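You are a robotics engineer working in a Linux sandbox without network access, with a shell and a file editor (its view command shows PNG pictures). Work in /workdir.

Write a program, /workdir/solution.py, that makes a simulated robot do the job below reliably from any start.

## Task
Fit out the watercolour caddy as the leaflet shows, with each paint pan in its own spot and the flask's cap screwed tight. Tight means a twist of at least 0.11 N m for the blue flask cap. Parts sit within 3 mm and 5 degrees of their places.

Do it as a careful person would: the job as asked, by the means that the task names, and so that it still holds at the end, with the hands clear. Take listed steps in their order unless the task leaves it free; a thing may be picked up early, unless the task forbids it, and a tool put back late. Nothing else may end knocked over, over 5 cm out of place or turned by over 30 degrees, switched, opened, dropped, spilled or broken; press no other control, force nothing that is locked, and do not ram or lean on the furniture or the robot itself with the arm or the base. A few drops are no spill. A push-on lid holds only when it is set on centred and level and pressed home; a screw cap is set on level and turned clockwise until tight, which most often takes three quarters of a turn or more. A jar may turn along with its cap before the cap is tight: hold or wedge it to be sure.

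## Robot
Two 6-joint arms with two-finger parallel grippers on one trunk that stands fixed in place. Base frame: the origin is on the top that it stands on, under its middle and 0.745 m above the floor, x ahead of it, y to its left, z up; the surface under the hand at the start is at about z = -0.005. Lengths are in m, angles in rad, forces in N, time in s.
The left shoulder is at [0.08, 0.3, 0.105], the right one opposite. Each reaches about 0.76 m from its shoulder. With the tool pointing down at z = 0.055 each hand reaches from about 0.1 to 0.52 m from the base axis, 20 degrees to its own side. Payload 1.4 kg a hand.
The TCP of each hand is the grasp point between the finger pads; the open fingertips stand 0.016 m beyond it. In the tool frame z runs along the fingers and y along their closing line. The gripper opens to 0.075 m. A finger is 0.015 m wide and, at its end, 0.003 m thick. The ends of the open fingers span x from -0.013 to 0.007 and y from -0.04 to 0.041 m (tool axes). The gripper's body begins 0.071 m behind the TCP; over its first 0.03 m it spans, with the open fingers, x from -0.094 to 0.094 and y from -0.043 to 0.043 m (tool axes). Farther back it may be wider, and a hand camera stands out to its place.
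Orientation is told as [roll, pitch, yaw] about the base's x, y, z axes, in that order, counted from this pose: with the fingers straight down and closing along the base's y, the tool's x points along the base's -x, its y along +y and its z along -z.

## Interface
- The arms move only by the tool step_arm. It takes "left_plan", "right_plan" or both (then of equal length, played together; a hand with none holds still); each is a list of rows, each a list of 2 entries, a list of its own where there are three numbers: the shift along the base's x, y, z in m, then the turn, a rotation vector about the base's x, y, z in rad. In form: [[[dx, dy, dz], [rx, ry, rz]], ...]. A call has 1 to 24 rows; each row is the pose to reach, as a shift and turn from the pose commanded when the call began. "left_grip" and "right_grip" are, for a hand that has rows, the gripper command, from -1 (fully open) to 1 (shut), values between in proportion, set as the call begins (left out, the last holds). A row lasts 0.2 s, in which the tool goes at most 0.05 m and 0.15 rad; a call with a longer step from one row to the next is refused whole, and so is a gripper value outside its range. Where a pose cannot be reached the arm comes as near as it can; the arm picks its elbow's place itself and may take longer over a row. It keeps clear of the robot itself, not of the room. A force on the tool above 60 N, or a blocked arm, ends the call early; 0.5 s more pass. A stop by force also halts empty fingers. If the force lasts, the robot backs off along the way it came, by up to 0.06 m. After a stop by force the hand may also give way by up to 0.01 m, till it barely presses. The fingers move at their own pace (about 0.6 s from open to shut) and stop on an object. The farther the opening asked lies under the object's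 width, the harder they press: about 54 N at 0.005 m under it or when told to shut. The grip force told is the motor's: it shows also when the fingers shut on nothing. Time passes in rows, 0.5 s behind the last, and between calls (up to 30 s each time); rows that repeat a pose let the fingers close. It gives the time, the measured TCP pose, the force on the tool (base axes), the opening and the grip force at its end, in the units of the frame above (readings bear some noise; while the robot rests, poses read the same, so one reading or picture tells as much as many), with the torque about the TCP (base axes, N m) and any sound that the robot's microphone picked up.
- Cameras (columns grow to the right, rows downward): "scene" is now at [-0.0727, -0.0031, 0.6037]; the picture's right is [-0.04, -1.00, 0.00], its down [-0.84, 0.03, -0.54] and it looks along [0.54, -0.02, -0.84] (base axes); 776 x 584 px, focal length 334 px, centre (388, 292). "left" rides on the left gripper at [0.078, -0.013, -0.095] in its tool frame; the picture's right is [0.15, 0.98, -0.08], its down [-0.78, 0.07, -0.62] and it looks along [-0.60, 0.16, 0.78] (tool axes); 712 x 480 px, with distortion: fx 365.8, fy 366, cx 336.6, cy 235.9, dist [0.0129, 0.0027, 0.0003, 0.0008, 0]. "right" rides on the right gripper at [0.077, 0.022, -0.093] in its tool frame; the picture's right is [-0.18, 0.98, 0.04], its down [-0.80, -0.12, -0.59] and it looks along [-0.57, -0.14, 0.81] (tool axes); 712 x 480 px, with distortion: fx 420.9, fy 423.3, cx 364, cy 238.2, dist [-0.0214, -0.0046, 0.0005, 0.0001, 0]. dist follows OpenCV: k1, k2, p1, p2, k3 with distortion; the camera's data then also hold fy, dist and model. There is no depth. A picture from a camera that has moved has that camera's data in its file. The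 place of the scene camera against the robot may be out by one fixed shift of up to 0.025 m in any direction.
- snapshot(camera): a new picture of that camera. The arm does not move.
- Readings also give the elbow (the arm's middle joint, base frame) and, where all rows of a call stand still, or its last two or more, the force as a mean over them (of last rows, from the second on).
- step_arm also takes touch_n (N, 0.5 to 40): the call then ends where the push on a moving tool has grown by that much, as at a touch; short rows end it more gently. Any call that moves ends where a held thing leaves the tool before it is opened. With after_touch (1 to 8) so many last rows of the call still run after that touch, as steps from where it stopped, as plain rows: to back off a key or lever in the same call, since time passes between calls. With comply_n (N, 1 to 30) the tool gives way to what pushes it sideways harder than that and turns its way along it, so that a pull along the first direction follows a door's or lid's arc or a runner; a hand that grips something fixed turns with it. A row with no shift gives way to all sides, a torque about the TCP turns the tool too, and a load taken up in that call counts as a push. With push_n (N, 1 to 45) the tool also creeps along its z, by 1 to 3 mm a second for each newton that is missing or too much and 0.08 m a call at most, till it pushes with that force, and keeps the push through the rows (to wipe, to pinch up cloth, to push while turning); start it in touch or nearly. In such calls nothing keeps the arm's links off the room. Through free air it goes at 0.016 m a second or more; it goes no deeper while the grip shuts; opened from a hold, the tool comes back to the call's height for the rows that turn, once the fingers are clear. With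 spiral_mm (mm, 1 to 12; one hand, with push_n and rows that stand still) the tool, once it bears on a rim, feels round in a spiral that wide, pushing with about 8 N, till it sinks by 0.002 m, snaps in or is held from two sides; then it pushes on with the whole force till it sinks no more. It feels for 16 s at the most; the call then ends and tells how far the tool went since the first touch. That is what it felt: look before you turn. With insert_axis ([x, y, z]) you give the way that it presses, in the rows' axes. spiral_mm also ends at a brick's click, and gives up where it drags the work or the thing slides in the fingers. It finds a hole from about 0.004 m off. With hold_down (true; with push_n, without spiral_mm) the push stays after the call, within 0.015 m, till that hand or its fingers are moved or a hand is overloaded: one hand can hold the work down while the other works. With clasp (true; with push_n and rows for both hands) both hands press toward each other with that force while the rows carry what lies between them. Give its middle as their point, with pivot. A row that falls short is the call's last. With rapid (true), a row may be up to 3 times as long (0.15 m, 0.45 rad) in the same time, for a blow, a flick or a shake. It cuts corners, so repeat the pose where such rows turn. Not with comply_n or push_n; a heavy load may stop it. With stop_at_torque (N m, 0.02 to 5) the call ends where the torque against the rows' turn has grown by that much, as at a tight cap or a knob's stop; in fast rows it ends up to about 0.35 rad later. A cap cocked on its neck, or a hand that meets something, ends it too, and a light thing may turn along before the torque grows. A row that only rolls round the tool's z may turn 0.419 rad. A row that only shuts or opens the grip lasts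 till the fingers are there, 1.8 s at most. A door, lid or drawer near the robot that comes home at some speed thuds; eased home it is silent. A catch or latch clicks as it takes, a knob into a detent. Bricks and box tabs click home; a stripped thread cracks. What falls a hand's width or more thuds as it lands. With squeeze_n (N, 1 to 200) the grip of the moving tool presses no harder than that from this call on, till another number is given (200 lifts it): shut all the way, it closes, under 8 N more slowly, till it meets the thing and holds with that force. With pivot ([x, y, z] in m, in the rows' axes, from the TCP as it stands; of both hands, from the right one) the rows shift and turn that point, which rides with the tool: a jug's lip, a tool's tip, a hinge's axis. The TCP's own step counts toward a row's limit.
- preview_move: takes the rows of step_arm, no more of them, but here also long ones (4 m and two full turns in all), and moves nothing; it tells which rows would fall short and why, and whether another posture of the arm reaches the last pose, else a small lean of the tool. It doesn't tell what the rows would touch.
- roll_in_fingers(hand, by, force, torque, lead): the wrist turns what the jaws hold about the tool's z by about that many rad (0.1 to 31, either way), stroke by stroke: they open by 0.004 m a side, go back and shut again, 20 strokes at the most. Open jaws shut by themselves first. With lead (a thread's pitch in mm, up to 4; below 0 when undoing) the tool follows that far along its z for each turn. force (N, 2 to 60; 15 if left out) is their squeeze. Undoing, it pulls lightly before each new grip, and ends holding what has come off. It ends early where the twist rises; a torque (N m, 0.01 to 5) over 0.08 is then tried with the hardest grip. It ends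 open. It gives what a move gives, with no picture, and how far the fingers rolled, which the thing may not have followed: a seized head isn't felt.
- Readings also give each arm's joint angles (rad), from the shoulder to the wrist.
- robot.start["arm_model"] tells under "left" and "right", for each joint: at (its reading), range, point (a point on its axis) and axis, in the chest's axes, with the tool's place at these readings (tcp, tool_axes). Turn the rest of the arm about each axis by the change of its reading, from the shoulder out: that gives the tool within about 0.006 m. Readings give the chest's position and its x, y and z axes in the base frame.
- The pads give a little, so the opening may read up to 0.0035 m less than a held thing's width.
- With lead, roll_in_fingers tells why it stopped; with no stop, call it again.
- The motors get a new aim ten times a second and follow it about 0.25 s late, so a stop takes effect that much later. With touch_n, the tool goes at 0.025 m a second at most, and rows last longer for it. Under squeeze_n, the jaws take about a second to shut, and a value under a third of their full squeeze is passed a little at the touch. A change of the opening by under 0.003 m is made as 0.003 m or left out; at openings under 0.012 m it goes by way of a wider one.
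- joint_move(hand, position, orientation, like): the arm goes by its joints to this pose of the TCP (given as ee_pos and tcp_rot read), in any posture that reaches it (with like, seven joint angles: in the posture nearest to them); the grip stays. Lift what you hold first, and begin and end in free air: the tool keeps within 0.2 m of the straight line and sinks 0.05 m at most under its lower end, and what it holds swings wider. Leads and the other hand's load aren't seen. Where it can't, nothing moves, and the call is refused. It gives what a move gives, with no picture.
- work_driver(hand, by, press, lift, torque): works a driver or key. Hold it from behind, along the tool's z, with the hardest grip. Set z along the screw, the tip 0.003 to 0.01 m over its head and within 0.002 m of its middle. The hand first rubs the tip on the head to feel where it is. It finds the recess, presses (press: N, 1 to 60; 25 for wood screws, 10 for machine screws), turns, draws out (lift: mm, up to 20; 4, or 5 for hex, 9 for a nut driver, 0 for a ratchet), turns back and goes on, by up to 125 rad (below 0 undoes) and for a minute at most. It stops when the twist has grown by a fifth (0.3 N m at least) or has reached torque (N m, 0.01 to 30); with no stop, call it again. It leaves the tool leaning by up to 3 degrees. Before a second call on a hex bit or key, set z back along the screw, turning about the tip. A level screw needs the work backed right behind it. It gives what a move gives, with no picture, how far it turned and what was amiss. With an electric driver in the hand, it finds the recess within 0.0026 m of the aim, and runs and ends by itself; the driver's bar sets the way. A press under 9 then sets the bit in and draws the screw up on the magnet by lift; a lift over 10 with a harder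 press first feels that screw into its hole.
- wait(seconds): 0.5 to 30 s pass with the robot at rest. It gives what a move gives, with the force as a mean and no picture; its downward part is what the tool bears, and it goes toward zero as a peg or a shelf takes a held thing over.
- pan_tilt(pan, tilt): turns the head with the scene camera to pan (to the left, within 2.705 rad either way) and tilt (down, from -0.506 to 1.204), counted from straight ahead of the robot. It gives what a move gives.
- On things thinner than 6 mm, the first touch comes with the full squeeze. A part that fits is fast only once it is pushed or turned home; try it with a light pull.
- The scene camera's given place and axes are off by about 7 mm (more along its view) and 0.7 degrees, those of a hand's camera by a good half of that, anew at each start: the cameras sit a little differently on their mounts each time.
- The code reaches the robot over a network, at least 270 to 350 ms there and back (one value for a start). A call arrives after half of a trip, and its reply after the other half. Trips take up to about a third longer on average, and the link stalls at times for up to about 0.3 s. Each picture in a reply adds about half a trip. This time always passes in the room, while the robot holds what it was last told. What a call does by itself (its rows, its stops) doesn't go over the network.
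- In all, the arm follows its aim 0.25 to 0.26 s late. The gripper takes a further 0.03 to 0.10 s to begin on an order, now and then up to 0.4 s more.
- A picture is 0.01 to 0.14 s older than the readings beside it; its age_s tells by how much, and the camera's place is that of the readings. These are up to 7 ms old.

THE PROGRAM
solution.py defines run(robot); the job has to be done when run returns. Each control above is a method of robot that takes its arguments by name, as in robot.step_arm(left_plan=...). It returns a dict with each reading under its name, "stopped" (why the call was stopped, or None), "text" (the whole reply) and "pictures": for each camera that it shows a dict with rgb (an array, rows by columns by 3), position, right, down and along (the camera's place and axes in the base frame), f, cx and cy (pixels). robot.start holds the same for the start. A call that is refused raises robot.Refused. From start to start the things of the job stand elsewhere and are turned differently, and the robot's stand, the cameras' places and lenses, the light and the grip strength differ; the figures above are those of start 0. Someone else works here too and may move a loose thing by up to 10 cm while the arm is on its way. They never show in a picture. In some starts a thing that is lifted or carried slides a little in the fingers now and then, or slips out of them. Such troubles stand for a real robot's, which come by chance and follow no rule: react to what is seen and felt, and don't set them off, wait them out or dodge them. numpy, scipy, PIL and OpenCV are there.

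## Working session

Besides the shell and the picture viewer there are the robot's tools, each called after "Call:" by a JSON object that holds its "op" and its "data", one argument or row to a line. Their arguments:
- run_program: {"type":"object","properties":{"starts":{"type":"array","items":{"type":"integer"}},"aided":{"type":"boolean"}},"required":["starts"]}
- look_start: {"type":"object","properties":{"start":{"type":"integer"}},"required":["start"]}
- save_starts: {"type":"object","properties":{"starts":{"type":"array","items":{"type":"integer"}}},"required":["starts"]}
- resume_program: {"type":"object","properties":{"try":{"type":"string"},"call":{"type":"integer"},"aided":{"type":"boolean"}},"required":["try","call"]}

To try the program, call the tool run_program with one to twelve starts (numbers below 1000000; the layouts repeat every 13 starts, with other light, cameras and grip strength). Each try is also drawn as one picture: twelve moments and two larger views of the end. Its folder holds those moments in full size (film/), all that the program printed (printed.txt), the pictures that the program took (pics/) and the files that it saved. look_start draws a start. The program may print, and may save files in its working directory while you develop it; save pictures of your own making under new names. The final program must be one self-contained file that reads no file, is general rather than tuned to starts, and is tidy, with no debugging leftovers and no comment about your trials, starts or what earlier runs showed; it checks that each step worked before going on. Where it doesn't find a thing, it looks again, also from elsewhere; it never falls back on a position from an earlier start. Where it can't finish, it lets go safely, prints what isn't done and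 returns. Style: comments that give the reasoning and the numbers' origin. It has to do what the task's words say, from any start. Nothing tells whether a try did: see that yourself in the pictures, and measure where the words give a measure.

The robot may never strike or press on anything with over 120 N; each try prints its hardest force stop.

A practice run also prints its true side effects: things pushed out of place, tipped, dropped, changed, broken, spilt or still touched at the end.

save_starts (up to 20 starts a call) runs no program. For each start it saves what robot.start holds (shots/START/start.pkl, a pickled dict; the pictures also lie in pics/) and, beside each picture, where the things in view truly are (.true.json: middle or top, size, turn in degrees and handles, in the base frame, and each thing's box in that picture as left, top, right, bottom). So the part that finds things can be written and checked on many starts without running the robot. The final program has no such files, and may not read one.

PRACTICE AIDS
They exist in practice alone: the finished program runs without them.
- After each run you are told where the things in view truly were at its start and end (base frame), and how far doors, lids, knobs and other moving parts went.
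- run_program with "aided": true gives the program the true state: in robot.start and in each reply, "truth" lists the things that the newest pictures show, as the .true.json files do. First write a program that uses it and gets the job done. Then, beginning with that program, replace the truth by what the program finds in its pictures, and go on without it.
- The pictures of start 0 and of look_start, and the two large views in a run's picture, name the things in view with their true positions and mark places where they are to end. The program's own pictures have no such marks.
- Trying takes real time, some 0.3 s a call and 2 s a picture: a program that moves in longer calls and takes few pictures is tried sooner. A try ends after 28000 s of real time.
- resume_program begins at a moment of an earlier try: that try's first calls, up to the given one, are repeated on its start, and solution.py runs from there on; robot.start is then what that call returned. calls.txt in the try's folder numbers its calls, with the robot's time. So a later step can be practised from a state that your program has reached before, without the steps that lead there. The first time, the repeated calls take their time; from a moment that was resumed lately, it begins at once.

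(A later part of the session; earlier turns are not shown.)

```bash
cd /workdir && cat > dev/seg.sh <<'E'
#!/bin/bash
awk -F'[][]' -v a=$2 -v b=$3 '$2>=a && $2<=b' /workdir/runs/$1/notes.txt | sed 's/  */ /g' | cut -c1-${4:-170}
E
chmod +x dev/seg.sh; dev/seg.sh 022_start69 279 298; echo; dev/seg.sh 022_start69 322 334;  echo; dev/seg.sh 022_start65 545 608
```

```text
[279] play left 6 False [ 2. -1.1 0.8 5.5 -1.5 1.3] [-1.3 1.1 0.1 4.4 3.1 -0.7] [-0.3 1.5 0.2] w 43.6
[281] grip left w 29.2 [-0.1 0.4 0.1] [-0.03 0. -0.04]
[281] stray purple pan [ 0.3 0. 0.1 -0. 1.6 0. ] gap 0.006 cost 0.404 dw -0.5
[282] play left 21 True [-4.6 4.7 -7.2 3.3 7.2 -2. ] [ 2.2 1.7 0.7 6.7 -2.9 2.6] [-0.2 0.5 -0.1] w 29.2
[283] held purple pan 0.929 0.554 [-3.3 -0. 0.1 -4.6 5.1 4.5]
[283] caddy 0.869 518 [ -1.3 -0.9 0.6 -10. 3.1 -7.1]
[284] play left 10 True [ 3.2 4.8 -3.5 1.5 4.5 6.4] [ 0.1 -0.4 -0.5 6. 2.5 2.9] [ 0.3 -0.3 -0.2] w 29.2
[285] held purple pan 0.989 0.566 [-0.2 0.2 0.2 -4.1 -2.1 0.9]
[285] caddy 0.854 529 [-0.7 1.9 -0. -3.3 2.9 7.4]
[286] play left 4 True [-1.4 2.2 -2.6 -0.8 -3.3 0.3] [ 0.8 -0.5 -0. -3.5 0.2 1.9] [-0.6 0.3 -0.1] w 29.2
[287] play left 18 False [ -1.4 -6.4 -18. 10.6 8. -3.8] [ 3.9 -0.1 6.2 0.5 -15.8 -2.4] [ 0. -0.6 5.7] w 29.2
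[287] PRESSED purple pan (1, 1) [-5.3 -0.6 3.2 0.9 15.8 -2.5] [ 0. -0.6 5.7]
[288] play left 5 True [-2. 5. 0.3 -1. 2. -0. ] [ 0.4 0.9 -1.4 3.7 2.7 2. ] [-0.9 -0.1 -0.4] w 29.2
[289] play left 9 True [-0.5 1.3 0.4 -0.7 -0.9 -0.9] [ 0. 0. -0.5 -0.1 1.5 -0.3] [ 0. -0.5 -0.6] w 29.2
[290] held purple pan 0.91 0.554 [ 1.8 -0.2 -2.4 1.1 -17.7 0. ]
[290] caddy 0.782 483 [ 1. -0.6 0.9 -11.3 9. -3.5]
[291] play left 4 True [ 0.2 -2.9 6.1 -3.3 4.1 2.2] [-0.5 1. -0.3 3. -3.1 1.8] [ 0. 0.5 -0.7] w 29.2
[292] play left 18 False [ 8.6 -6.3 -4.9 7.7 11.1 6.3] [-0.3 -0.8 3.4 8. -8.5 -2.5] [-0.6 -0.8 4. ] w 29.2
[292] PRESSED purple pan (-1, -1) [ 1.2 1.6 0.3 -7.3 9.1 -2.5] [-0.6 -0.8 4. ]
[294] grip left w 38.0 [ 0.3 0.9 -0.1] [-0.01 0.02 0.01]
[295] play left 8 True [ 0. 9. -9.5 0.9 2. -0. ] [ 2.1 -0.8 -0.3 2. -0.6 -0. ] [ 0.5 0.8 -0.1] w 38.0
[297] grip left w 75.0 [-0.9 1.1 0.5] [-0.02 0.01 -0.02]
[298] caddy 0.829 608 [-0.2 -0.8 0.1 -2.9 3.2 -6.4]
[298] SEATED purple pan 0.827 1.0 off 0.701 [ 0.3 -0.6 -0. -4.2 -2.9 5.9] ('TRUE', array([0.8, 0.9, 0.8]), 0)
[298] CHECKPOINT purple pan cpu 51 t 634
[298] ROUTE blue pan right False 0.403 0.728 (0, 0)

[323] grip left w 29.2 [-0.5 0.1 0.1] [ 0.03 0.01 -0.03]
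[323] stray blue pan [ 1.4 0. -0. 0. 1.7 -0. ] gap 0.006 cost 0.423 dw -0.5
[324] play left 15 True [ 4.8 -4.5 4.7 -1.3 -1.6 3.1] [-1.7 -1. 0.2 -1.9 -0.1 -1.7] [-0.2 -0.2 -0.7] w 29.2
[325] held blue pan 0.913 0.59 [-1.5 -0. -1.5 -0.8 0.3 -0.7]
[325] caddy 0.767 479 [ 0.3 0.4 0.8 -4.8 1.9 3.1]
[326] play left 9 True [ 5.3 1.7 1.2 -1.5 2.2 6. ] [-0.9 -1.1 -0.8 3.3 1.6 0.5] [ 1.3 -0.9 -0.2] w 29.2
[327] play left 4 True [ 1.3 2.3 1.1 -2.6 0.2 5. ] [-0.2 -0.4 -0.9 1.2 1.7 3.5] [-1. -0.2 -0.1] w 29.2
[328] held blue pan 0.897 0.639 [ 0.3 0.2 -0.5 -5.3 -7.2 -1.8]
[328] caddy 0.795 468 [ 0.1 -0.1 0.1 -4.9 1.2 2.7]
[329] play left 18 False [ -2.8 -10.8 -15.8 13.9 11.3 -3.3] [ 3.3 1.2 7.3 2.8 -16.6 -0.5] [ 0.7 -0.2 4.1] w 29.2
[329] PRESSED blue pan (1, 1) [-4.8 -2. 4.3 -1.4 16.8 -0.5] [ 0.7 -0.2 4.1]
[330] play left 5 True [-0. 2.9 -1.2 -3.3 2. -0. ] [ 1. -0.3 -0.6 0.8 -2.4 0. ] [ 0.6 0. -0.4] w 29.2
[331] play left 9 True [ 2.1 -4.7 -3.6 -3.9 0.2 0.9] [ 1.3 -1.9 1.9 -7.8 -9.6 -1.2] [ 0.1 -0.4 0.3] w 29.2
[332] play left 4 True [ 0.5 2.3 -3.6 5.1 0.4 1.4] [-0.2 0. 0.3 2.5 2.3 0.8] [-0.3 1.1 -0.4] w 29.2
[333] held blue pan 0.994 0.59 [ 0.1 -0.1 -0.1 -1.7 6.2 -1.6]
[333] caddy 0.773 421 [-0.4 0.2 1.4 -6.9 18.4 1.1]
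[334] play left 18 False [ 3.3 -2.9 -11.5 12.8 4.6 5.8] [ 0.3 -0.6 3.8 3.1 -3.8 2.5] [-1.5 0.2 3.1] w 29.2
[334] PRESSED blue pan (-1, -1) [ 0.8 1.6 0.8 -2.8 4.1 2.5] [-1.5 0.2 3.1]

[546] play right 27 True [-1.3 9. 11.9 -8.8 1.7 -2.5] [ 0.9 -0.5 -7.2 -11.1 4.6 0.7] [2.4 3.1 0. ] w 32.2
[547] held grey pan 0.935 0.603 [ 1.2 -0. -2. -1.6 -21.6 4. ]
[547] caddy 0.723 640 [2.6 1.8 1.9 3.6 1.1 3.5]
[548] play right 9 True [ 1.4 -3.9 4.8 0.8 -1. 0.5] [-1.4 -0.5 0.3 -0.9 1.9 1.4] [-0.8 -0.7 -1.6] w 32.2
[549] play right 4 True [-0.9 -5. 4.8 -8.2 -1. 0.5] [ 0.7 0.6 1.4 7.5 -3.4 -0.9] [-0.2 0.3 -0.8] w 32.2
[550] play right 4 True [ 0.1 -2.1 -0.2 5. -2. 0.5] [-0.9 -0.7 0.7 -1.2 3.2 0.5] [1.2 0.8 0. ] w 32.2
[551] held grey pan 0.984 0.603 [-0.3 -0.1 0.3 -0.8 14.4 2. ]
[551] caddy 0.751 595 [-1.9 -0.6 0.9 3.9 0.2 0.8]
[552] play right 18 False [ 2.1 -15.9 -3.7 1. -1.7 2.8] [-0.6 1.8 8.6 16.4 -7.8 -0.2] [-0.1 0.6 0.3] w 32.2
[552] PRESSED grey pan (-1, -1) [-1.7 1.1 5.7 17.3 -5.7 -0.2] [-0.1 0.6 0.3]
[553] play right 5 True [-0. -2.2 9.8 -3.6 -2. -0. ] [-0.8 -0.6 -1.5 -2.2 3.7 0.5] [-0.8 -0.6 -1.5] w 32.2
[554] play right 9 True [ 1.4 -4. 9. -9.5 3.5 1.8] [ 0. 0.4 -0.4 1.5 -4.5 -1.4] [-1.7 -1.2 -1. ] w 32.2
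[555] held grey pan 0.983 0.603 [-0. 0. -0.1 -0.1 4.4 1.2]
[555] caddy 0.672 652 [-1.1 0. -0.7 -0.4 -1.9 1.1]
[556] play right 18 False [ -0.9 -14.6 -8.7 -5.2 2.9 -0.8] [ 2.8 2.6 9.5 22. -17.8 -0.8] [1. 1.6 3.8] w 32.2
[556] PRESSED grey pan (1, -1) [ 3.8 2.5 6.5 24. -14.9 -0.9] [1. 1.6 3.8]
[557] play right 5 True [-1. 6.8 0.4 0.9 -0. -0. ] [ 0.1 -0.7 -3.4 -6.7 4.4 -1. ] [2. 2. 1.] w 32.2
[558] play right 8 True [-0.6 -2.9 4.6 -1.2 -4.9 4.6] [-1. -0.3 -0. 2.7 5.8 -2.7] [0.7 0.6 0.4] w 32.2
[559] held grey pan 0.945 0.603 [ 0.1 -0. -0. 1. -1.4 -0. ]
[559] caddy 0.738 616 [-0. -0.7 0.3 -0.8 -0.4 -0.1]
[560] play right 18 False [ 1.2 -13.4 -9.6 8.1 -2.8 1.6] [-0.6 1.1 8.9 13.9 -5.2 0.3] [-1. -0.6 4.5] w 32.2
[560] PRESSED grey pan (-1, -1) [-1.7 0.4 5.9 14.5 -3.5 0.3] [-1. -0.6 4.5]
[561] play right 5 True [ 2. 3.7 8.9 -4.7 -0. 2. ] [-1.3 -0. -4.1 -6.5 4.7 0.1] [1.3 2.1 0.1] w 32.2
[561] TROUBLE the grey pan did not go in
[561] CHECKPOINT trouble cpu 100 t 1272
[563] grip right w 32.2 [0.3 1.7 0.1] [0.01 0.01 0.02]
[564] play right 17 True [ 4.3 -7.2 -1.5 3.6 1.7 8.5] [-1.2 0.6 2.3 4.3 -2.4 -4.3] [-1. 0.2 -0.7] w 32.2
[565] held grey pan 0.923 0.603 [-0.2 -0.1 0.2 1.3 0.8 -0.3]
[566] play right 9 False [ 2.4 -9.4 -6.1 11.2 1.7 1.7] [-0.4 0.3 3.9 2.7 -3.4 0.3] [0. 0.3 1.3] w 32.2
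[568] grip right w 41.2 [ 0.2 0.2 -0.6] [ 0.02 -0.03 0. ]
[569] play right 8 True [-0. -4.2 -5.9 6.8 -2. 0. ] [-0.1 0.4 2.6 3.8 -0.2 0.5] [-0.8 0. 0.5] w 41.2
[570] play right 16 True [ 2.8 1.8 -6.9 4.5 5. 5.9] [ 0.4 0.6 1.2 -2.3 -4.2 -3.2] [ 0.6 -0.2 -0.3] w 75.1
[572] play right 18 True [ 7.6 0.8 -7.9 7. 3.5 6.9] [-0.5 1.4 1.5 -4.1 -0.2 1.1] [-0.5 -0.2 -0.3] w 75.1
[575] play right 30 True [-2.2 -0.1 -7.6 4.7 -2.9 -0.4] [ 0.3 0.5 1.6 3.8 1.6 -2.3] [ 0.1 -0.2 0.1] w 75.1
[578] play right 32 True [ 5.1 -4.8 5.8 0.3 4.6 5.3] [-0.4 1.6 -0.3 -1.2 4.6 -0.2] [ 0.3 0.1 -0.6] w 75.1
[579] play left 24 True [-2.1 8.9 -8.9 5.4 -4.6 1.1] [ 0.4 -0.8 -0.8 2.6 6.6 3. ] [-0.5 0. -0.8] w 75.1
[580] guess pan 0.756 [0.887 0.854 0.525] free TAKEN [ -64.1 -190. 0.2] 149
[580] ROUTE grey pan left True 0.521 0.784 (1, 0)
[581] play left 23 True [-1.6 4.4 -4.4 5.2 -7.2 -5.2] [-0.4 0. -0.8 2.2 8.5 -3.6] [ 0.2 -1.1 0.6] w 75.1
[582] track grey pan 0.691 1.0 [-0.8 -1. 1.2 4.1 -2.1 -1. ]
[582] COLOUR grey pan (np.float64(0.014990140418257962), array([0.015, 0.053]))
[583] play left 5 True [ -6.4 3.1 -11.8 7.7 -0.9 -5. ] [ 2.8 -0.2 1.7 -1.2 0.5 1.4] [ 0.5 -0.4 0.6] w 47.0
[584] play left 4 True [-4.4 6. -6.8 2.7 -1.9 -5. ] [ 1.8 -0.3 -0.7 1.1 2.4 -0.6] [-1.1 0.7 -0.2] w 43.9
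[585] play left 4 True [-1.4 4.3 0.2 -4.3 3.1 -4. ] [ 1.4 -0.4 -1.7 1.3 -2.8 -2.6] [-0.2 0.3 0.4] w 43.9
[586] play left 5 False [-1.4 1.1 -4.4 6.3 1.9 -2. ] [ 0.8 0.6 0.8 3.5 -0.8 -0.6] [-0.4 0.4 -0.4] w 43.9
[588] grip left w 32.4 [ 0.3 0.1 -0.7] [-0.04 0.03 -0.01]
[588] stray grey pan [-0.9 -0. 0.8 -0. -3.4 -0. ] gap 0.006 cost 0.525 dw -0.5
[589] play left 16 True [-1.2 -2.4 5.6 -3.5 -2.3 -2.9] [-0.4 0.4 -0.7 -1.9 1.2 -1.7] [-0.6 0.6 0.3] w 32.2
[590] held grey pan 0.894 0.627 [-0.5 0. 0.3 -1.4 10.5 -2.7]
[590] caddy 0.608 496 [-0.2 0.6 1.3 13.3 4.1 2.9]
[591] play left 9 True [ 1.2 5.4 -1.7 -0.6 -0.8 -6. ] [ 0.4 -0.7 -1.3 -0. 2. -7. ] [-1.4 0.9 -0.4] w 32.2
[592] held grey pan 0.883 0.614 [-0. 0.2 -0. -1.7 -3.6 -1.7]
[592] caddy 0.616 497 [-0.3 -0.6 1.1 2.6 -5.9 -4.7]
[593] play left 4 True [ 0.8 8.3 -8.9 7.8 -1.7 -0. ] [ 0. -0.7 -0.3 2.3 7. -0.8] [-1.1 -0.4 -0.7] w 32.2
[594] play left 18 False [ -2. -10.4 -7.7 6.3 11.1 -6.1] [ 2.7 1.2 5.4 1.4 -16.1 -4. ] [-0.4 0.7 2.8] w 32.2
[594] PRESSED grey pan (1, 1) [-4. -2.6 2.4 -3.4 15.8 -3.9] [-0.4 0.7 2.8]
[596] grip left w 41.2 [ 0.6 -0.3 0.2] [ 0.01 0.02 -0.02]
[597] play left 8 True [-2. 2.7 2.3 -1.9 0. 0. ] [ 0.2 0.7 -1.4 1.9 2.5 2. ] [-0.2 0.6 -0.1] w 41.2
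[599] grip left w 75.1 [ 0.3 0.1 -0.5] [-0.01 -0.04 0.03]
[600] caddy 0.704 616 [ 1. -0.4 0.4 -6.8 3.4 -1.4]
[600] SEATED grey pan 0.661 0.983 off 5.732 [ 4.5 2.4 2.3 -18.1 -3.2 -9.6] ('TRUE', array([4.3, 5.5, 5.3]), 0)
[601] play left 11 True [-2.9 4.1 -4.7 0.8 1.1 -0.1] [ 1.4 0.3 -0.1 1. -0.6 2.9] [ 0.6 -0.5 0.2] w 75.1
[603] play left 15 True [ 2.8 1. -4.5 3.2 -1.1 -1.3] [-0.3 -1. 0.9 -0.8 0.1 -4.3] [0.4 0.3 0.7] w 75.1
[605] play left 21 True [ 4.3 6.7 -4.8 3.8 1.1 -1.6] [-0.4 -1.1 -0.8 3.7 4.7 -5.9] [-0.4 0.4 -0.7] w 75.1
[606] caddy 0.707 704 [ 1.3 0.4 0.6 -3.4 1.8 0.6]
[606] SEATED grey pan 0.92 0.983 off 6.761 [ 5.7 3.2 1.5 -10.6 -12.1 8.7] ('TRUE', array([4.3, 5.5, 5.3]), 0)
[606] caddy 0.732 936 [-3.4 -1.3 0.8 -3.3 8.1 -7.4]
[606] SEATED grey pan 0.858 1.0 off 9.093 [ 7.8 4.3 2.3 -5. -26.8 15.9] ('TRUE', array([4.3, 5.5, 5.3]), 0)
[606] caddy 0.701 964 [ 0.1 -1.8 1.8 -13. -0. 2.8]
[606] SEATED grey pan 0.793 0.966 off 9.262 [ 5.1 7.6 2. 15.8 -9.5 -13.1] ('TRUE', array([4.3, 5.5, 5.3]), 0)
[606] VOTES [-3.]
[606] TROUBLE the grey pan does not sit in its place
[606] CHECKPOINT trouble cpu 104 t 1367
[608] grip left w 75.1 [-0.6 0.5 -0.2] [-0.03 -0.03 0.02]
```

```bash
cd /workdir && wc -l src/* dev/*.py && cat src/a_geom.py src/b_edges.py
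```

```text
   119 src/a_geom.py
    73 src/b_edges.py
   205 src/c_view.py
   142 src/d_parts.py
   216 src/e_arm.py
   124 src/f_calib.py
   223 src/g_find.py
   110 src/h_plan.py
   332 src/i_job.py
    76 dev/base.py
     8 dev/build.py
   106 dev/d_parts_G.py
    71 dev/dbg.py
    17 dev/e1.py
    35 dev/e2.py
     4 dev/ed.py
    34 dev/fake.py
     5 dev/last.py
    14 dev/mont.py
     8 dev/st.py
     8 dev/sumr.py
    18 dev/t1.py
    11 dev/t10.py
    22 dev/t11.py
    23 dev/t12.py
     5 dev/t13.py
    29 dev/t14.py
    10 dev/t15.py
    54 dev/t16.py
    19 dev/t17.py
    17 dev/t18.py
    29 dev/t19.py
    18 dev/t2.py
    18 dev/t20.py
    13 dev/t21.py
    37 dev/t22.py
    24 dev/t23.py
     5 dev/t24.py
    13 dev/t25.py
    12 dev/t26.py
    19 dev/t27.py
    27 dev/t28.py
    25 dev/t29.py
    61 dev/t3.py
    36 dev/t4.py
    26 dev/t5.py
    16 dev/t6.py
    75 dev/t7.py
    27 dev/t8.py
    23 dev/t9.py
    34 dev/u.py
   103 dev/vis0.py
    34 dev/x1.py
     3 dev/x2.py
    16 dev/x3.py
    15 dev/x4.py
     5 dev/x5.py
  2852 total
from collections import namedtuple
from copy import copy
from functools import lru_cache

import cv2
import numpy as np
from scipy.optimize import least_squares, linear_sum_assignment

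MM = 0.001
DEG = np.pi / 180
X, Y, Z = np.eye(3)


class Trouble(Exception):
    """A step did not go as planned; the message says how."""


# ---------------------------------------------------------------- poses (4 x 4 matrices)

def turn(vector):
    return cv2.Rodrigues(np.asarray(vector, float))[0]


def frame(position=(0, 0, 0), rotation=None):
    pose = np.eye(4)
    pose[:3, 3] = position
    if rotation is not None:
        pose[:3, :3] = rotation
    return pose


def upright(position, yaw=0.0):
    return frame(position, turn(Z * yaw))


def inverse(pose):
    return frame(-pose[:3, :3].T @ pose[:3, 3], pose[:3, :3].T)


def carry(pose, points):
    return np.asarray(points) @ pose[:3, :3].T + pose[:3, 3]


def twist(six):
    return frame(six[:3], turn(six[3:]))


def untwist(pose):
    return np.concatenate([pose[:3, 3], cv2.Rodrigues(pose[:3, :3])[0].ravel()])


def difference(a, b):
    """Shift and turn, in the outer frame's axes, that take pose a to pose b."""
    return untwist(frame(b[:3, 3] - a[:3, 3], b[:3, :3] @ a[:3, :3].T))


def nudged(pose, shift=(0, 0, 0), rotation=(0, 0, 0)):
    """The pose shifted, and turned about its own origin, in the outer frame's axes."""
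    return frame(pose[:3, 3] + shift, turn(rotation) @ pose[:3, :3])


def blend(a, b, part):
    step = difference(a, b) * part
    return nudged(a, step[:3], step[3:])


def yaw_of(pose):
    return np.arctan2(pose[1, 0] - pose[0, 1], pose[0, 0] + pose[1, 1])


def tilt_of(pose):
    return np.arccos(np.clip(pose[2, 2], -1, 1))


def wrapped(angle, period=2 * np.pi):
    return (angle + period / 2) % period - period / 2


def from_axes(position, axes):
    """Pose from rounded axes, made orthogonal again."""
    u, _, vt = np.linalg.svd(np.array(axes, float).T)
    return frame(position, u @ vt)


def trust(shift_mm, turn_deg):
    """Information matrix of a pose known to these standard deviations (one, or one per axis)."""
    return np.diag(np.r_[np.ones(3) * shift_mm * MM, np.ones(3) * turn_deg * DEG] ** -2.0)


def grid(*axes):
    return np.stack(np.meshgrid(*axes, indexing='ij'), -1).reshape(-1, len(axes))


class Solid:
    """A box or cylinder that stands on its pose's origin."""

    def __init__(self, pose, size, round_=False):
        self.pose, self.size, self.radius = pose, size, size[0] / 2 * round_

    def top(self):
        return self.pose[2, 3] + self.size[2]

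    def distance(self, points):
        """How far the points are from it, below zero inside. What lies under it counts as inside."""
        local = (points - self.pose[:3, 3]) @ self.pose[:3, :3]
        beyond = np.abs(local[:, :2]) - self.size[:2] / 2 + self.radius
        beside = np.linalg.norm(beyond.clip(0), axis=1) + beyond.max(1).clip(None, 0) - self.radius
        return np.maximum(beside, local[:, 2] - self.size[2])

    def hides(self, eye, points):
        origin = (eye - self.pose[:3, 3]) @ self.pose[:3, :3]
        rays = (points - eye) @ self.pose[:3, :3] + 1e-12
        a, b = (self.size * (-0.5, -0.5, 0) - origin) / rays, (self.size * (0.5, 0.5, 1) - origin) / rays
        enter, leave = np.minimum(a, b).max(1), np.maximum(a, b).min(1)
        return (enter < leave) & (enter < 0.995) & (leave > 0)


def clearance(points, solids):
    return min((solid.distance(points).min() for solid in solids), default=np.inf)
# ---------------------------------------------------------------- edge models
# A model is a table of samples along a thing's edges. Columns: point, tangent, the normals of
# the two faces that meet there, the direction of the darker side (zero if it may be either), and
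# a flag for rounded surfaces, whose samples show only where they lie on the outline.

NOWHERE = np.zeros(3)


def edge(a, b, face1, face2, dark=NOWHERE, rounded=False, step=3.0):
    a, b = np.array(a, float), np.array(b, float)
    length = np.linalg.norm(b - a)
    count = max(1, round(length / step))
    points = a + (np.arange(count)[:, None] + 0.5) / count * (b - a)
    return np.c_[points, np.tile(np.r_[(b - a) / length, face1, face2, dark, rounded], (count, 1))]


def sides(centre, size, inset=0.0):
    """The four sides of a level rectangle: start, end and outward normal."""
    for out, along in ((X, Y), (-X, Y), (Y, X), (-Y, X)):
        middle = np.array(centre, float) + out * np.r_[size, 0] / 2
        half = along * (np.r_[size, 0] / 2 - inset)
        yield middle - half, middle + half, out


def rim(centre, size, step=3.0):
    """Rim of a rectangular hollow, or of a dark patch: it is darker inside than outside."""
    return np.vstack([edge(a, b, Z, Z, -out, step=step) for a, b, out in sides(centre, size, 1.0)])


def block(size, height, step=3.0, rounded=False):
    edges = []
    for a, b, out in sides((0, 0, 0), size, 1.0):
        edges += [edge(a + Z * height, b + Z * height, Z, out, rounded=rounded, step=step),
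                  edge(a, b, out, out, step=step)]
    for sx in (-1, 1):
        for sy in (-1, 1):
            foot = np.array([sx * size[0] / 2, sy * size[1] / 2, 0])
            edges.append(edge(foot + Z, foot + Z * (height - 1), X * sx, Y * sy, step=step))
    return np.vstack(edges)


def ring(centre, radius, kind, count=32):
    """A level circle: the 'top' or 'foot' edge of a cylinder, or the rim of a 'hollow'."""
    angles = (np.arange(count) + 0.5) * 2 * np.pi / count
    out = np.c_[np.cos(angles), np.sin(angles), np.zeros(count)]
    up = np.tile(Z, (count, 1))
    faces = {'top': (up, out, 0 * out), 'foot': (out, out, 0 * out), 'hollow': (up, up, -out)}[kind]
    return np.c_[(out * radius + centre, np.cross(Z, out)) + faces + (np.zeros(count),)]


def mantle(profile, centre=NOWHERE, first=0.0, span=2 * np.pi, step=3.0):
    """A surface turned about the vertical, from (height, radius) pairs, in facets of 10 degrees."""
    facet = 10 * DEG
    out = lambda angle: np.array([np.cos(angle), np.sin(angle), 0])
    edges = []
    for (z0, r0), (z1, r1) in zip(profile, profile[1:]):
        slope = Z * (r0 - r1) / (z1 - z0)
        for angle in np.arange(first + facet / 2, first + span, facet):
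            edges.append(edge(centre + out(angle) * r0 + Z * z0, centre + out(angle) * r1 + Z * z1,
                              out(angle - facet / 2) + slope, out(angle + facet / 2) + slope,
                              rounded=True, step=step))
    return np.vstack(edges)


def moved(edges, pose):
    result = edges.copy()
    result[:, :15] = (edges[:, :15].reshape(-1, 3) @ pose[:3, :3].T).reshape(-1, 15)
    result[:, :3] += pose[:3, 3]
    return result


def scaled(edges, factor):
    return np.c_[edges[:, :3] * factor, edges[:, 3:]]
```

```bash
cd /workdir && cat src/c_view.py src/d_parts.py
```

```text
# ---------------------------------------------------------------- pictures

def orientation_field(image, valid, blur):
    """Edge direction as a doubled angle, of length near 1 on any clear edge, whatever its contrast.

    Clutter of mixed directions averages out in it. 0.03 per pixel in log colour is about three
    times the cameras' grain.
    """
    log = np.log(cv2.GaussianBlur(image, (0, 0), 0.7) + 25)
    gx, gy = cv2.Sobel(log, -1, 1, 0, scale=0.125), cv2.Sobel(log, -1, 0, 1, scale=0.125)
    xx, yy, xy = (cv2.transform(product, np.ones((1, 3))) for product in (gx * gx, gy * gy, gx * gy))
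    weight = valid / (xx + yy + np.float32(0.03 ** 2))
    return cv2.GaussianBlur(cv2.merge([(xx - yy) * weight, 2 * xy * weight]), (0, 0), blur)


def doubled(normals):
    return np.stack([normals[..., 0] ** 2 - normals[..., 1] ** 2, 2 * normals[..., 0] * normals[..., 1]], -1)


class View:
    """One picture. `pose` is the camera's place in the world, as well as it is known."""

    def __init__(self, picture):
        self.image = cv2.GaussianBlur(np.asarray(picture['rgb'], np.float32), (0, 0), 0.6)
        self.focal = np.array([picture['f'], picture.get('fy', picture['f'])], float)
        self.centre = np.array([picture['cx'], picture['cy']], float)
        self.dist = np.array(picture.get('dist', np.zeros(5)), float)
        self.pose = from_axes(picture['position'], [picture['right'], picture['down'], picture['along']])
        self.valid = np.zeros(self.image.shape[:2], np.uint8)
        self.valid[4:-4, 4:-4] = 1

    def pixels(self, points):
        """Pixels of points given in the camera's frame."""
        depth = np.maximum(points[..., 2], 1e-3)
        x, y = np.clip(points[..., 0] / depth, -3, 3), np.clip(points[..., 1] / depth, -3, 3)
        k1, k2, p1, p2, k3 = self.dist
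        r2 = np.minimum(x * x + y * y, 2.0)
        gain = 1 + r2 * (k1 + r2 * (k2 + r2 * k3))
        return np.stack([x * gain + 2 * p1 * x * y + p2 * (r2 + 2 * x * x),
                         y * gain + p1 * (r2 + 2 * y * y) + 2 * p2 * x * y], -1) * self.focal + self.centre

    def project(self, points):
        return self.pixels(carry(inverse(self.pose), points))

    def shows(self, pixels):
        height, width = self.valid.shape
        index = np.rint(pixels).astype(int)
        return self.valid[index[..., 1].clip(0, height - 1), index[..., 0].clip(0, width - 1)] > 0

    def colours(self, pixels):
        grid = np.asarray(pixels, np.float32)
        found = cv2.remap(self.image, grid.reshape(-1, grid.shape[-2], 2), None, cv2.INTER_LINEAR,
                          borderMode=cv2.BORDER_REPLICATE)
        return found.reshape(grid.shape[:-1] + (3,))

    def hide(self, pixels, margin):
        """Leave the convex hull of these pixels out of all measuring."""
        hull = cv2.convexHull(np.rint(pixels).astype(np.int32))
        cv2.fillConvexPoly(self.valid, hull, 0)
        if margin:
            cv2.polylines(self.valid, [hull], True, 0, 2 * margin)


class Trace:
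    """The samples of an edge model that show in a view, with their pixels and normals."""

    def __init__(self, view, edges, pose, blockers=()):
        seen = moved(edges, inverse(view.pose) @ pose)
        points = seen[:, :3]
        front1, front2 = (seen[:, 6:9] * points).sum(1) < 0, (seen[:, 9:12] * points).sum(1) < 0
        facing = np.where(seen[:, 15] > 0, front1 != front2, front1 | front2)
        self.possible = max(1, facing.sum())
        keep = np.flatnonzero(facing & (points[:, 2] > 0.02) & view.shows(view.pixels(points)))
        for solid in blockers:
            keep = keep[~solid.hides(view.pose[:3, 3], carry(pose, edges[keep, :3]))]
        seen, points = seen[keep], points[keep]
        self.index, self.points, self.pixels = keep, edges[keep, :3], view.pixels(points)
        tangent = view.pixels(points + 1e-4 * seen[:, 3:6]) - self.pixels
        self.tangent = tangent / (np.linalg.norm(tangent, axis=1, keepdims=True) + 1e-12)
        self.normal = self.tangent[:, ::-1] * [-1, 1]
        self.signed = np.abs(seen[:, 12:15]).sum(1) > 0
        darkward = view.pixels(points + 1e-4 * seen[:, 12:15]) - self.pixels
        self.normal[(darkward * self.normal).sum(1) < 0] *= -1

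    def snap(self, view, reach):
        """Offset (pixels) and contrast of the likeliest picture edge within reach of each sample."""
        across = np.arange(-int(np.ceil(reach)) - 2, int(np.ceil(reach)) + 3)
        along = np.array([-2.25, -0.75, 0.75, 2.25])
        grid = (self.pixels[:, None, None] + along[:, None, None] * self.tangent[:, None, None]
                + across[:, None] * self.normal[:, None, None])
        profile = view.colours(grid).mean(1)
        slope = (profile[:, 2:] - profile[:, :-2]) / (profile.mean((1, 2), keepdims=True) + 25)
        response = np.where(self.signed[:, None], -slope.mean(2), np.sqrt((slope ** 2).mean(2)))
        before, here, after = response[:, :-2], response[:, 1:-1], response[:, 2:]
        merit = (((here >= before) & (here > after)) * np.sqrt(np.maximum(here, 0))
                 * np.exp(-(across[2:-2] / reach) ** 2))
        best = np.arange(len(merit)), merit.argmax(1)
        fine = 0.5 * (before - after)[best] / np.minimum((before - 2 * here + after)[best], -1e-9)
        found = merit[best] > 0
        return np.where(found, across[2:-2][best[1]] + fine, 0), np.where(found, here[best], 0)


class Fit:
    """The pose at which an edge model lies best on a view, starting from an expected pose.

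    `prior` is the expected pose's information matrix, in the model's axes. The result holds the
    pose, the share of the visible samples that met an edge (`quality`), the share of the model
    that is visible (`seen`), and what the picture alone tells about the pose (`information`).
    """

    def __init__(self, view, edges, expected, prior, blockers=(), start=None, reaches=(6, 4, 2.5, 2)):
        self.pose = expected if start is None else start
        self.quality, self.seen, self.count, self.information = 0.0, 0.0, 0, np.zeros((6, 6))
        to_camera = inverse(view.pose)
        for reach in reaches:
            self.trace = trace = Trace(view, edges, self.pose, blockers)
            self.count, self.seen = len(trace.index), len(trace.index) / trace.possible
            if self.count < 6:
                self.quality = 0.0
                return
            offset, contrast = trace.snap(view, reach)
            targets = trace.pixels + offset[:, None] * trace.normal
            # An edge of 4 % contrast, just above the grain, counts half.
            clear = contrast ** 2 / (contrast ** 2 + 0.04 ** 2)
            for _ in range(2):
                in_camera = to_camera @ self.pose
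                points = carry(in_camera, trace.points)
                miss = ((targets - view.pixels(points)) * trace.normal).sum(1)
                gain = trace.normal * view.focal / points[:, 2:]
                push = np.c_[gain, -(gain * points[:, :2]).sum(1) / points[:, 2]] @ in_camera[:3, :3]
                jacobian = np.c_[push, np.cross(trace.points, push)]
                weighted = jacobian.T * (clear / (1 + (miss / (0.3 * reach)) ** 2))
                self.information = weighted @ jacobian
                drift = untwist(inverse(expected) @ self.pose)
                step = np.linalg.solve(self.information + prior, weighted @ miss - prior @ drift)
                self.pose = self.pose @ twist(step)
            self.miss, self.clear = miss - jacobian @ step, clear
            self.quality = float((clear * (np.abs(self.miss) < 1.0)).mean())


def likeliest(view, edges, poses, blur, count=1):
    """Those of the given poses at which most of a model's edges lie along the picture's edges."""
    field = orientation_field(view.image, view.valid, blur)
    edges = edges[::len(edges) // 150 + 1]
    scores = []
    for batch in np.array_split(inverse(view.pose) @ poses, len(poses) // 500 + 1):
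        rotations = batch[:, :3, :3].transpose(0, 2, 1)
        points = edges[:, :3] @ rotations + batch[:, None, :3, 3]
        pixels = view.pixels(points)
        tangent = view.pixels(points + 1e-3 * edges[:, 3:6] @ rotations) - pixels
        wanted = -doubled(tangent / (np.linalg.norm(tangent, axis=2, keepdims=True) + 1e-12))
        scores.append((cv2.remap(field, pixels.astype(np.float32), None, cv2.INTER_NEAREST) * wanted).sum((1, 2)))
    return [poses[i] for i in np.argsort(-np.concatenate(scores))[:count]]


def offsets(shifts, turns):
    """All combinations of these shifts (mm) along and turns (degrees) about x, y and z, as poses."""
    return np.array([twist(step) for step in grid(*shifts, *turns) * np.repeat((MM, DEG), 3)])


def search(view, edges, expected, prior, blockers, around):
    """The best fit from the expected pose and from the likeliest of the offsets around it."""
    starts, visible = [expected], edges[Trace(view, edges, expected, blockers).index]
    if len(visible) > 5:
        starts += likeliest(view, visible, expected @ around, 1.5, 3)
    fits = [Fit(view, edges, expected, prior, blockers, start) for start in starts]
    # Another start has to do clearly better than the expected one.
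    return max(fits, key=lambda fit: fit.quality + 0.04 * (fit is fits[0]))


class Plan:
    """A view resampled as a map of the level plane at a given height."""

    def __init__(self, view, centre, half, height, cell):
        self.cell, self.height = cell, height
        self.corner = np.asarray(centre)[:2] - half
        xs, ys = (np.arange(0, 2 * h, cell) for h in np.ones(2) * half)
        grid = np.stack(np.broadcast_arrays(self.corner[0] + xs, self.corner[1] + ys[:, None], height), -1)
        pixels = view.project(grid)
        self.image, self.valid = view.colours(pixels), view.shows(pixels).astype(np.float32)
        self.field = cv2.split(orientation_field(self.image, self.valid, 1.0))

    def match(self, edges, yaws, count, apart, within=1.0):
        """The best places (score, x, y, yaw) for a model's level edges, `within` of the map's middle."""
        radius = int(np.abs(edges[:, :2]).max() * 1.42 / self.cell) + 2
        best, best_yaw = np.full(self.valid.shape, -1.0), np.zeros(self.valid.shape)
        for yaw in yaws:
            turned = moved(edges, upright(NOWHERE, yaw))
            column, row = np.rint(turned[:, :2] / self.cell).astype(int).T + radius
            score = 0
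            for channel, wanted in zip(self.field, doubled(np.c_[-turned[:, 4], turned[:, 3]]).T):
                kernel = np.zeros((2 * radius + 1,) * 2, np.float32)
                np.add.at(kernel, (row, column), wanted / len(edges))
                score = score + cv2.filter2D(channel, -1, kernel, borderType=cv2.BORDER_CONSTANT)
            best_yaw[score > best] = yaw
            best = np.maximum(best, score)
        rows, columns = np.indices(best.shape)
        best[np.hypot(rows - best.shape[0] / 2, columns - best.shape[1] / 2) * self.cell > within] = -1
        places = []
        for _ in range(count):
            row, column = np.unravel_index(best.argmax(), best.shape)
            places.append((best[row, column], *(self.corner + self.cell * np.array([column, row])),
                           best_yaw[row, column]))
            cv2.circle(best, (int(column), int(row)), int(apart / self.cell), -1.0, -1)
        return places
# ---------------------------------------------------------------- the hand (mm, tool axes)
# Measured on the fingers' outlines in the hand cameras' pictures; `out` is the distance outward
# from a finger's inner face.

def finger_edges(opening):
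    edges = []
    for side in (1, -1):
        at = lambda x, out, z: np.array([x, side * (opening / MM / 2 + out), z])
        inward = -side * Y
        edges += [edge(at(6.8, 3.2, 14), at(7.0, 7.1, -8.4), X, X, inward),
                  edge(at(7.0, 8.5, -13.4), at(7.1, 18.3, -37.1), X, X, inward),
                  edge(at(6.8, 1.0, 16), at(6.8, 1.9, 16), X, X, -Z, step=0.45),
                  edge(at(4.2, 0, 16), at(-3.8, 0, 16), inward, inward, -Z, step=2),
                  edge(at(-8.6, 0.1, 13.4), at(-49.7, 2.1, -35), inward, inward, -inward, step=5)]
    return scaled(np.vstack(edges), MM)


def finger_section(side, opening, z, count=2):
    """Points round a finger at height z of the tool."""
    heights = (-55, -40, -11, 16)
    xs = np.linspace(np.interp(z, heights, (-66, -54, -29.4, -6.4)), 7, count)
    outs = np.interp(z, heights, (2, 2, 1, 0)), np.interp(z, heights, (24, 19.5, 7.6, 2.9))
    return np.array([(x, side * (opening / MM / 2 + out), z) for x in xs for out in outs]) * MM


def hide_hand(view, tool, opening):
    for side in (1, -1):
        for heights in ((16, -11), (-11, -40, -55)):
            view.hide(view.project(carry(tool, np.vstack([finger_section(side, opening, z) for z in heights]))), 4)
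    rail = np.array([(x, y, z) for x in (-90, 22) for y in (-65, 65) for z in (-55, -80)]) * MM
    view.hide(view.project(carry(tool, rail)), 4)


@lru_cache(64)
def hand_points(opening):
    """Points on the fingers, on their rail and under the gripper's body and camera."""
    fingers = [finger_section(side, opening, z, 4 + (16 - z) // 7)
               for side in (1, -1) for z in (16, 11, 6, 0, -7, -15, -24, -34, -45)]
    rail = grid(np.linspace(-66, 22, 7), np.linspace(-60, 60, 9), [-55])
    body = grid(np.linspace(-94, 100, 12), np.linspace(-43, 43, 6), [-71])
    return np.vstack(fingers + [rail * MM, body * MM])


# ---------------------------------------------------------------- the things (mm at size 1)
# Measured by fitting edges in pictures from many sides. At one start all things are larger or
# smaller by the same factor. A thing's origin is the middle of its foot. The caddy's x points away
# from the robot, its y to the left.

DECK = 20  # height of the caddy's top face
# Middle, size and depth of the caddy's pockets.
POCKETS = {'far rack': ((72.1, 44.9), (41.2, 161.3), 6), 'near rack': ((15.05, 44.9), (41.2, 161.3), 6),
           'dish': ((-45.95, 84.9), (41.3, 77.4), 6), 'eraser': ((-45.9, -5.2), (27.2, 41.0), 6),
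           'flask': ((66.0, -95.3), (35.0, 35.0), 12), 'cup': ((-18.0, -95.25), None, 10)}
POCKET_EDGES = {name: rim((*centre, DECK), size, 5) if size else ring((*centre, DECK), 22.57, 'hollow')
                for name, (centre, size, _) in POCKETS.items()}
DECK_EDGES = np.vstack([edge(a, b, Z, Z, step=6) for a, b, _ in sides((0, 0, DECK), (210, 280), 2)])
CADDY_EDGES = np.vstack([DECK_EDGES, *POCKET_EDGES.values()])
# Middle and box of the caddy's body, its two brass cradles and the brush's two end stops.
CADDY_SOLIDS = [((0, 0), (210, 280, DECK)), ((-91, 50), (20, 8, DECK + 13)), ((-91, -30), (20, 8, DECK + 13)),
                ((-91, 94), (20, 3, DECK + 14)), ((-91, -94), (20, 3, DECK + 14))]
CELL_PITCH, CELL_DEPTH = 26.04, 6.0
BRUSH_PROFILE = [(-90, 0.6), (-80, 4.2), (-70, 5.8), (-63, 5.2), (-40, 5.7), (66, 5.5), (90, 2.7)]

# What the leaflet shows: the pans of each rack from left to right, and the order of the steps.
PANS = {'far rack': ('yellow', 'orange', 'red', 'pink', 'purple', 'blue'),
        'near rack': ('teal', 'green', 'beige', 'brown', 'grey', 'black')}
STEPS = [*PANS, *(f'{colour} pan' for row in PANS.values() for colour in row),
         'flask', 'cap', 'eraser', 'dish', 'cup', 'brush']
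# Where each part's foot belongs in the caddy. All lie along its axes, the brush's hairs to the right.
SEATS = {name: np.array([*centre, DECK - depth]) for name, (centre, _, depth) in POCKETS.items()}
SEATS.update({f'{colour} pan': SEATS[rack] + (0, (2.5 - cell) * CELL_PITCH, 16 - CELL_DEPTH)
              for rack, row in PANS.items() for cell, colour in enumerate(row)})
SEATS.update(cap=SEATS['flask'] + 51.3 * Z, brush=np.array([-91, 0, DECK + 4.0]))


def part_edges(name):
    """A part's edge model, and the height of those of its edges that it is searched by."""
    if name == 'rack':
        cells = [rim((0, (cell - 2.5) * CELL_PITCH, 15.5), (33, 21.8), 4) for cell in range(6)]
        return np.vstack([block((39.6, 160), 15.5, 4)] + cells), 15.5
    if name == 'pan':
        # The paint stands 1 mm proud. Beside it, the shell's upper edge shows only on the outline.
        near = [edge(a, b, out, out, -out, step=2.7) for a, b, out in sides(14.6 * Z, (29.6, 18.5), 1)]
        far = [edge(a, b, Z, out, rounded=True, step=2.7) for a, b, out in sides(15.7 * Z, (29.3, 18.2), 1)]
        return np.vstack([block((32, 21), 14.6, 2.7, True)] + near + far), 15
    if name == 'eraser':
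        return block((24.3, 39), 17.4, 2.7), 17.4
    if name == 'dish':
        return np.vstack([block((40, 76), 17.4, 2.7)] + [ring((0, y, 17.3), 15.5, 'hollow') for y in (-18, 18)]), 17.4
    if name == 'cap':
        return np.vstack([ring(16.4 * Z, 12.6, 'top'), ring(NOWHERE, 12.9, 'foot'),
                          mantle([(2, 12.75), (14, 12.75)])]), 16.4
    if name == 'cup':
        # Its shiny wall mirrors the board and hardly shows against it, so it has few samples.
        return np.vstack([ring(37.7 * Z, 21.9, 'top', 40), ring(37.7 * Z, 18.8, 'hollow', 48),
                          ring(NOWHERE, 21, 'foot', 16), mantle([(8, 21.9), (35, 21.9)], step=4.5)]), 37.7
    if name == 'flask':
        # Its shoulder is rounded, so the near edges show farther inward than the far ones.
        corners = [mantle([(14, 2.5), (48, 2.5)], turn(Z * first) @ (14.1, 14.1, 0), first, np.pi / 2, 4)
                   for first in np.arange(4) * np.pi / 2]
        far = [edge(a, b, Z, out, rounded=True, step=2.2) for a, b, out in sides(50.1 * Z, (32.5, 32.5), 2.5)]
        near = [edge(a, b, out, out, -Z, step=2.2) for a, b, out in sides(50.1 * Z, (31, 31), 2.5)]
        foot = [edge(a, b, out, out, step=5) for a, b, out in sides(NOWHERE, (32, 32), 2.5)]
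        neck = [ring(63.9 * Z, 4.9, 'top', 20), mantle([(57, 5.95), (62, 5.95)], step=2)]
        return np.vstack(corners + far + near + foot + neck), 50.1
    bands = [ring(height * Z, radius, 'foot', 20) for height, radius in ((-63, 5.2), (-40, 5.7), (90, 2.7))]
    return moved(np.vstack([mantle(BRUSH_PROFILE)] + bands), frame(6 * Z, turn(-X * np.pi / 2))), 6


class Kind:
    """A sort of part, in metres at this start's size."""

    # Box, degrees after which it looks the same (0 if round), depth of its seat, and height of
    # the fingertips over its foot: they must stay above the seat's rim.
    TABLE = {'rack': ((40, 160, 16), 180, 6, 9.0), 'pan': ((32, 21, 15.5), 180, CELL_DEPTH, 8.5),
             'flask': ((34, 34, 51), 90, 12, 20), 'cap': ((26, 26, 17), 0, 12.6, 5.0),
             'eraser': ((26, 40, 18), 180, 6, 9.5), 'dish': ((40, 76, 18), 180, 6, 9.5),
             'cup': ((44, 44, 38), 0, 10, 16), 'brush': ((12, 180, 12), 360, 6, 0.5)}

    def __init__(self, name, unit):
        box, period, depth, tips = self.TABLE[name]
        self.name, self.unit, self.count = name, unit, sum(step.split()[-1] == name for step in STEPS)
        self.box, self.period, self.depth, self.tips = np.array(box) * unit, period * DEG, depth * unit, tips * unit
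        edges, level = part_edges(name)
        flat = (np.abs(edges[:, 2] - level) < 0.9) & (np.abs(edges[:, 5]) < 0.1)
        self.edges, self.outline, self.level = scaled(edges, unit), scaled(edges[flat], unit), level * unit
        self.seated_edges = self.edges if name in ('cap', 'brush') else self.edges[edges[:, 2] > depth + 1]
        # The brush has 2.5 mm of play at either end. It is too thin for a picture to tell its height and slope.
        self.play, self.steady = (2.5, trust((99, 99, 0.3), (0.3, 0.3, 99))) if name == 'brush' else (0, 0)

    def solids(self, pose):
        neck = [Solid(pose, np.array([13, 13, 64]) * self.unit, True)] if self.name == 'flask' else []
        return [Solid(pose, self.box, not self.period)] + neck

    def twins(self, pose):
        """All poses in which the part looks as it does in this one."""
        return [pose @ upright(NOWHERE, yaw) for yaw in np.arange(0, 6.28, self.period or 15 * DEG)]

    def sole(self):
        """Points spread over its foot."""
        points = grid(*(np.linspace(-side / 2, side / 2, int(side / 0.008) + 2) for side in self.box[:2]), [0])
        return points if self.period else points[np.linalg.norm(points, axis=1) < 0.55 * self.box[0]]
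```

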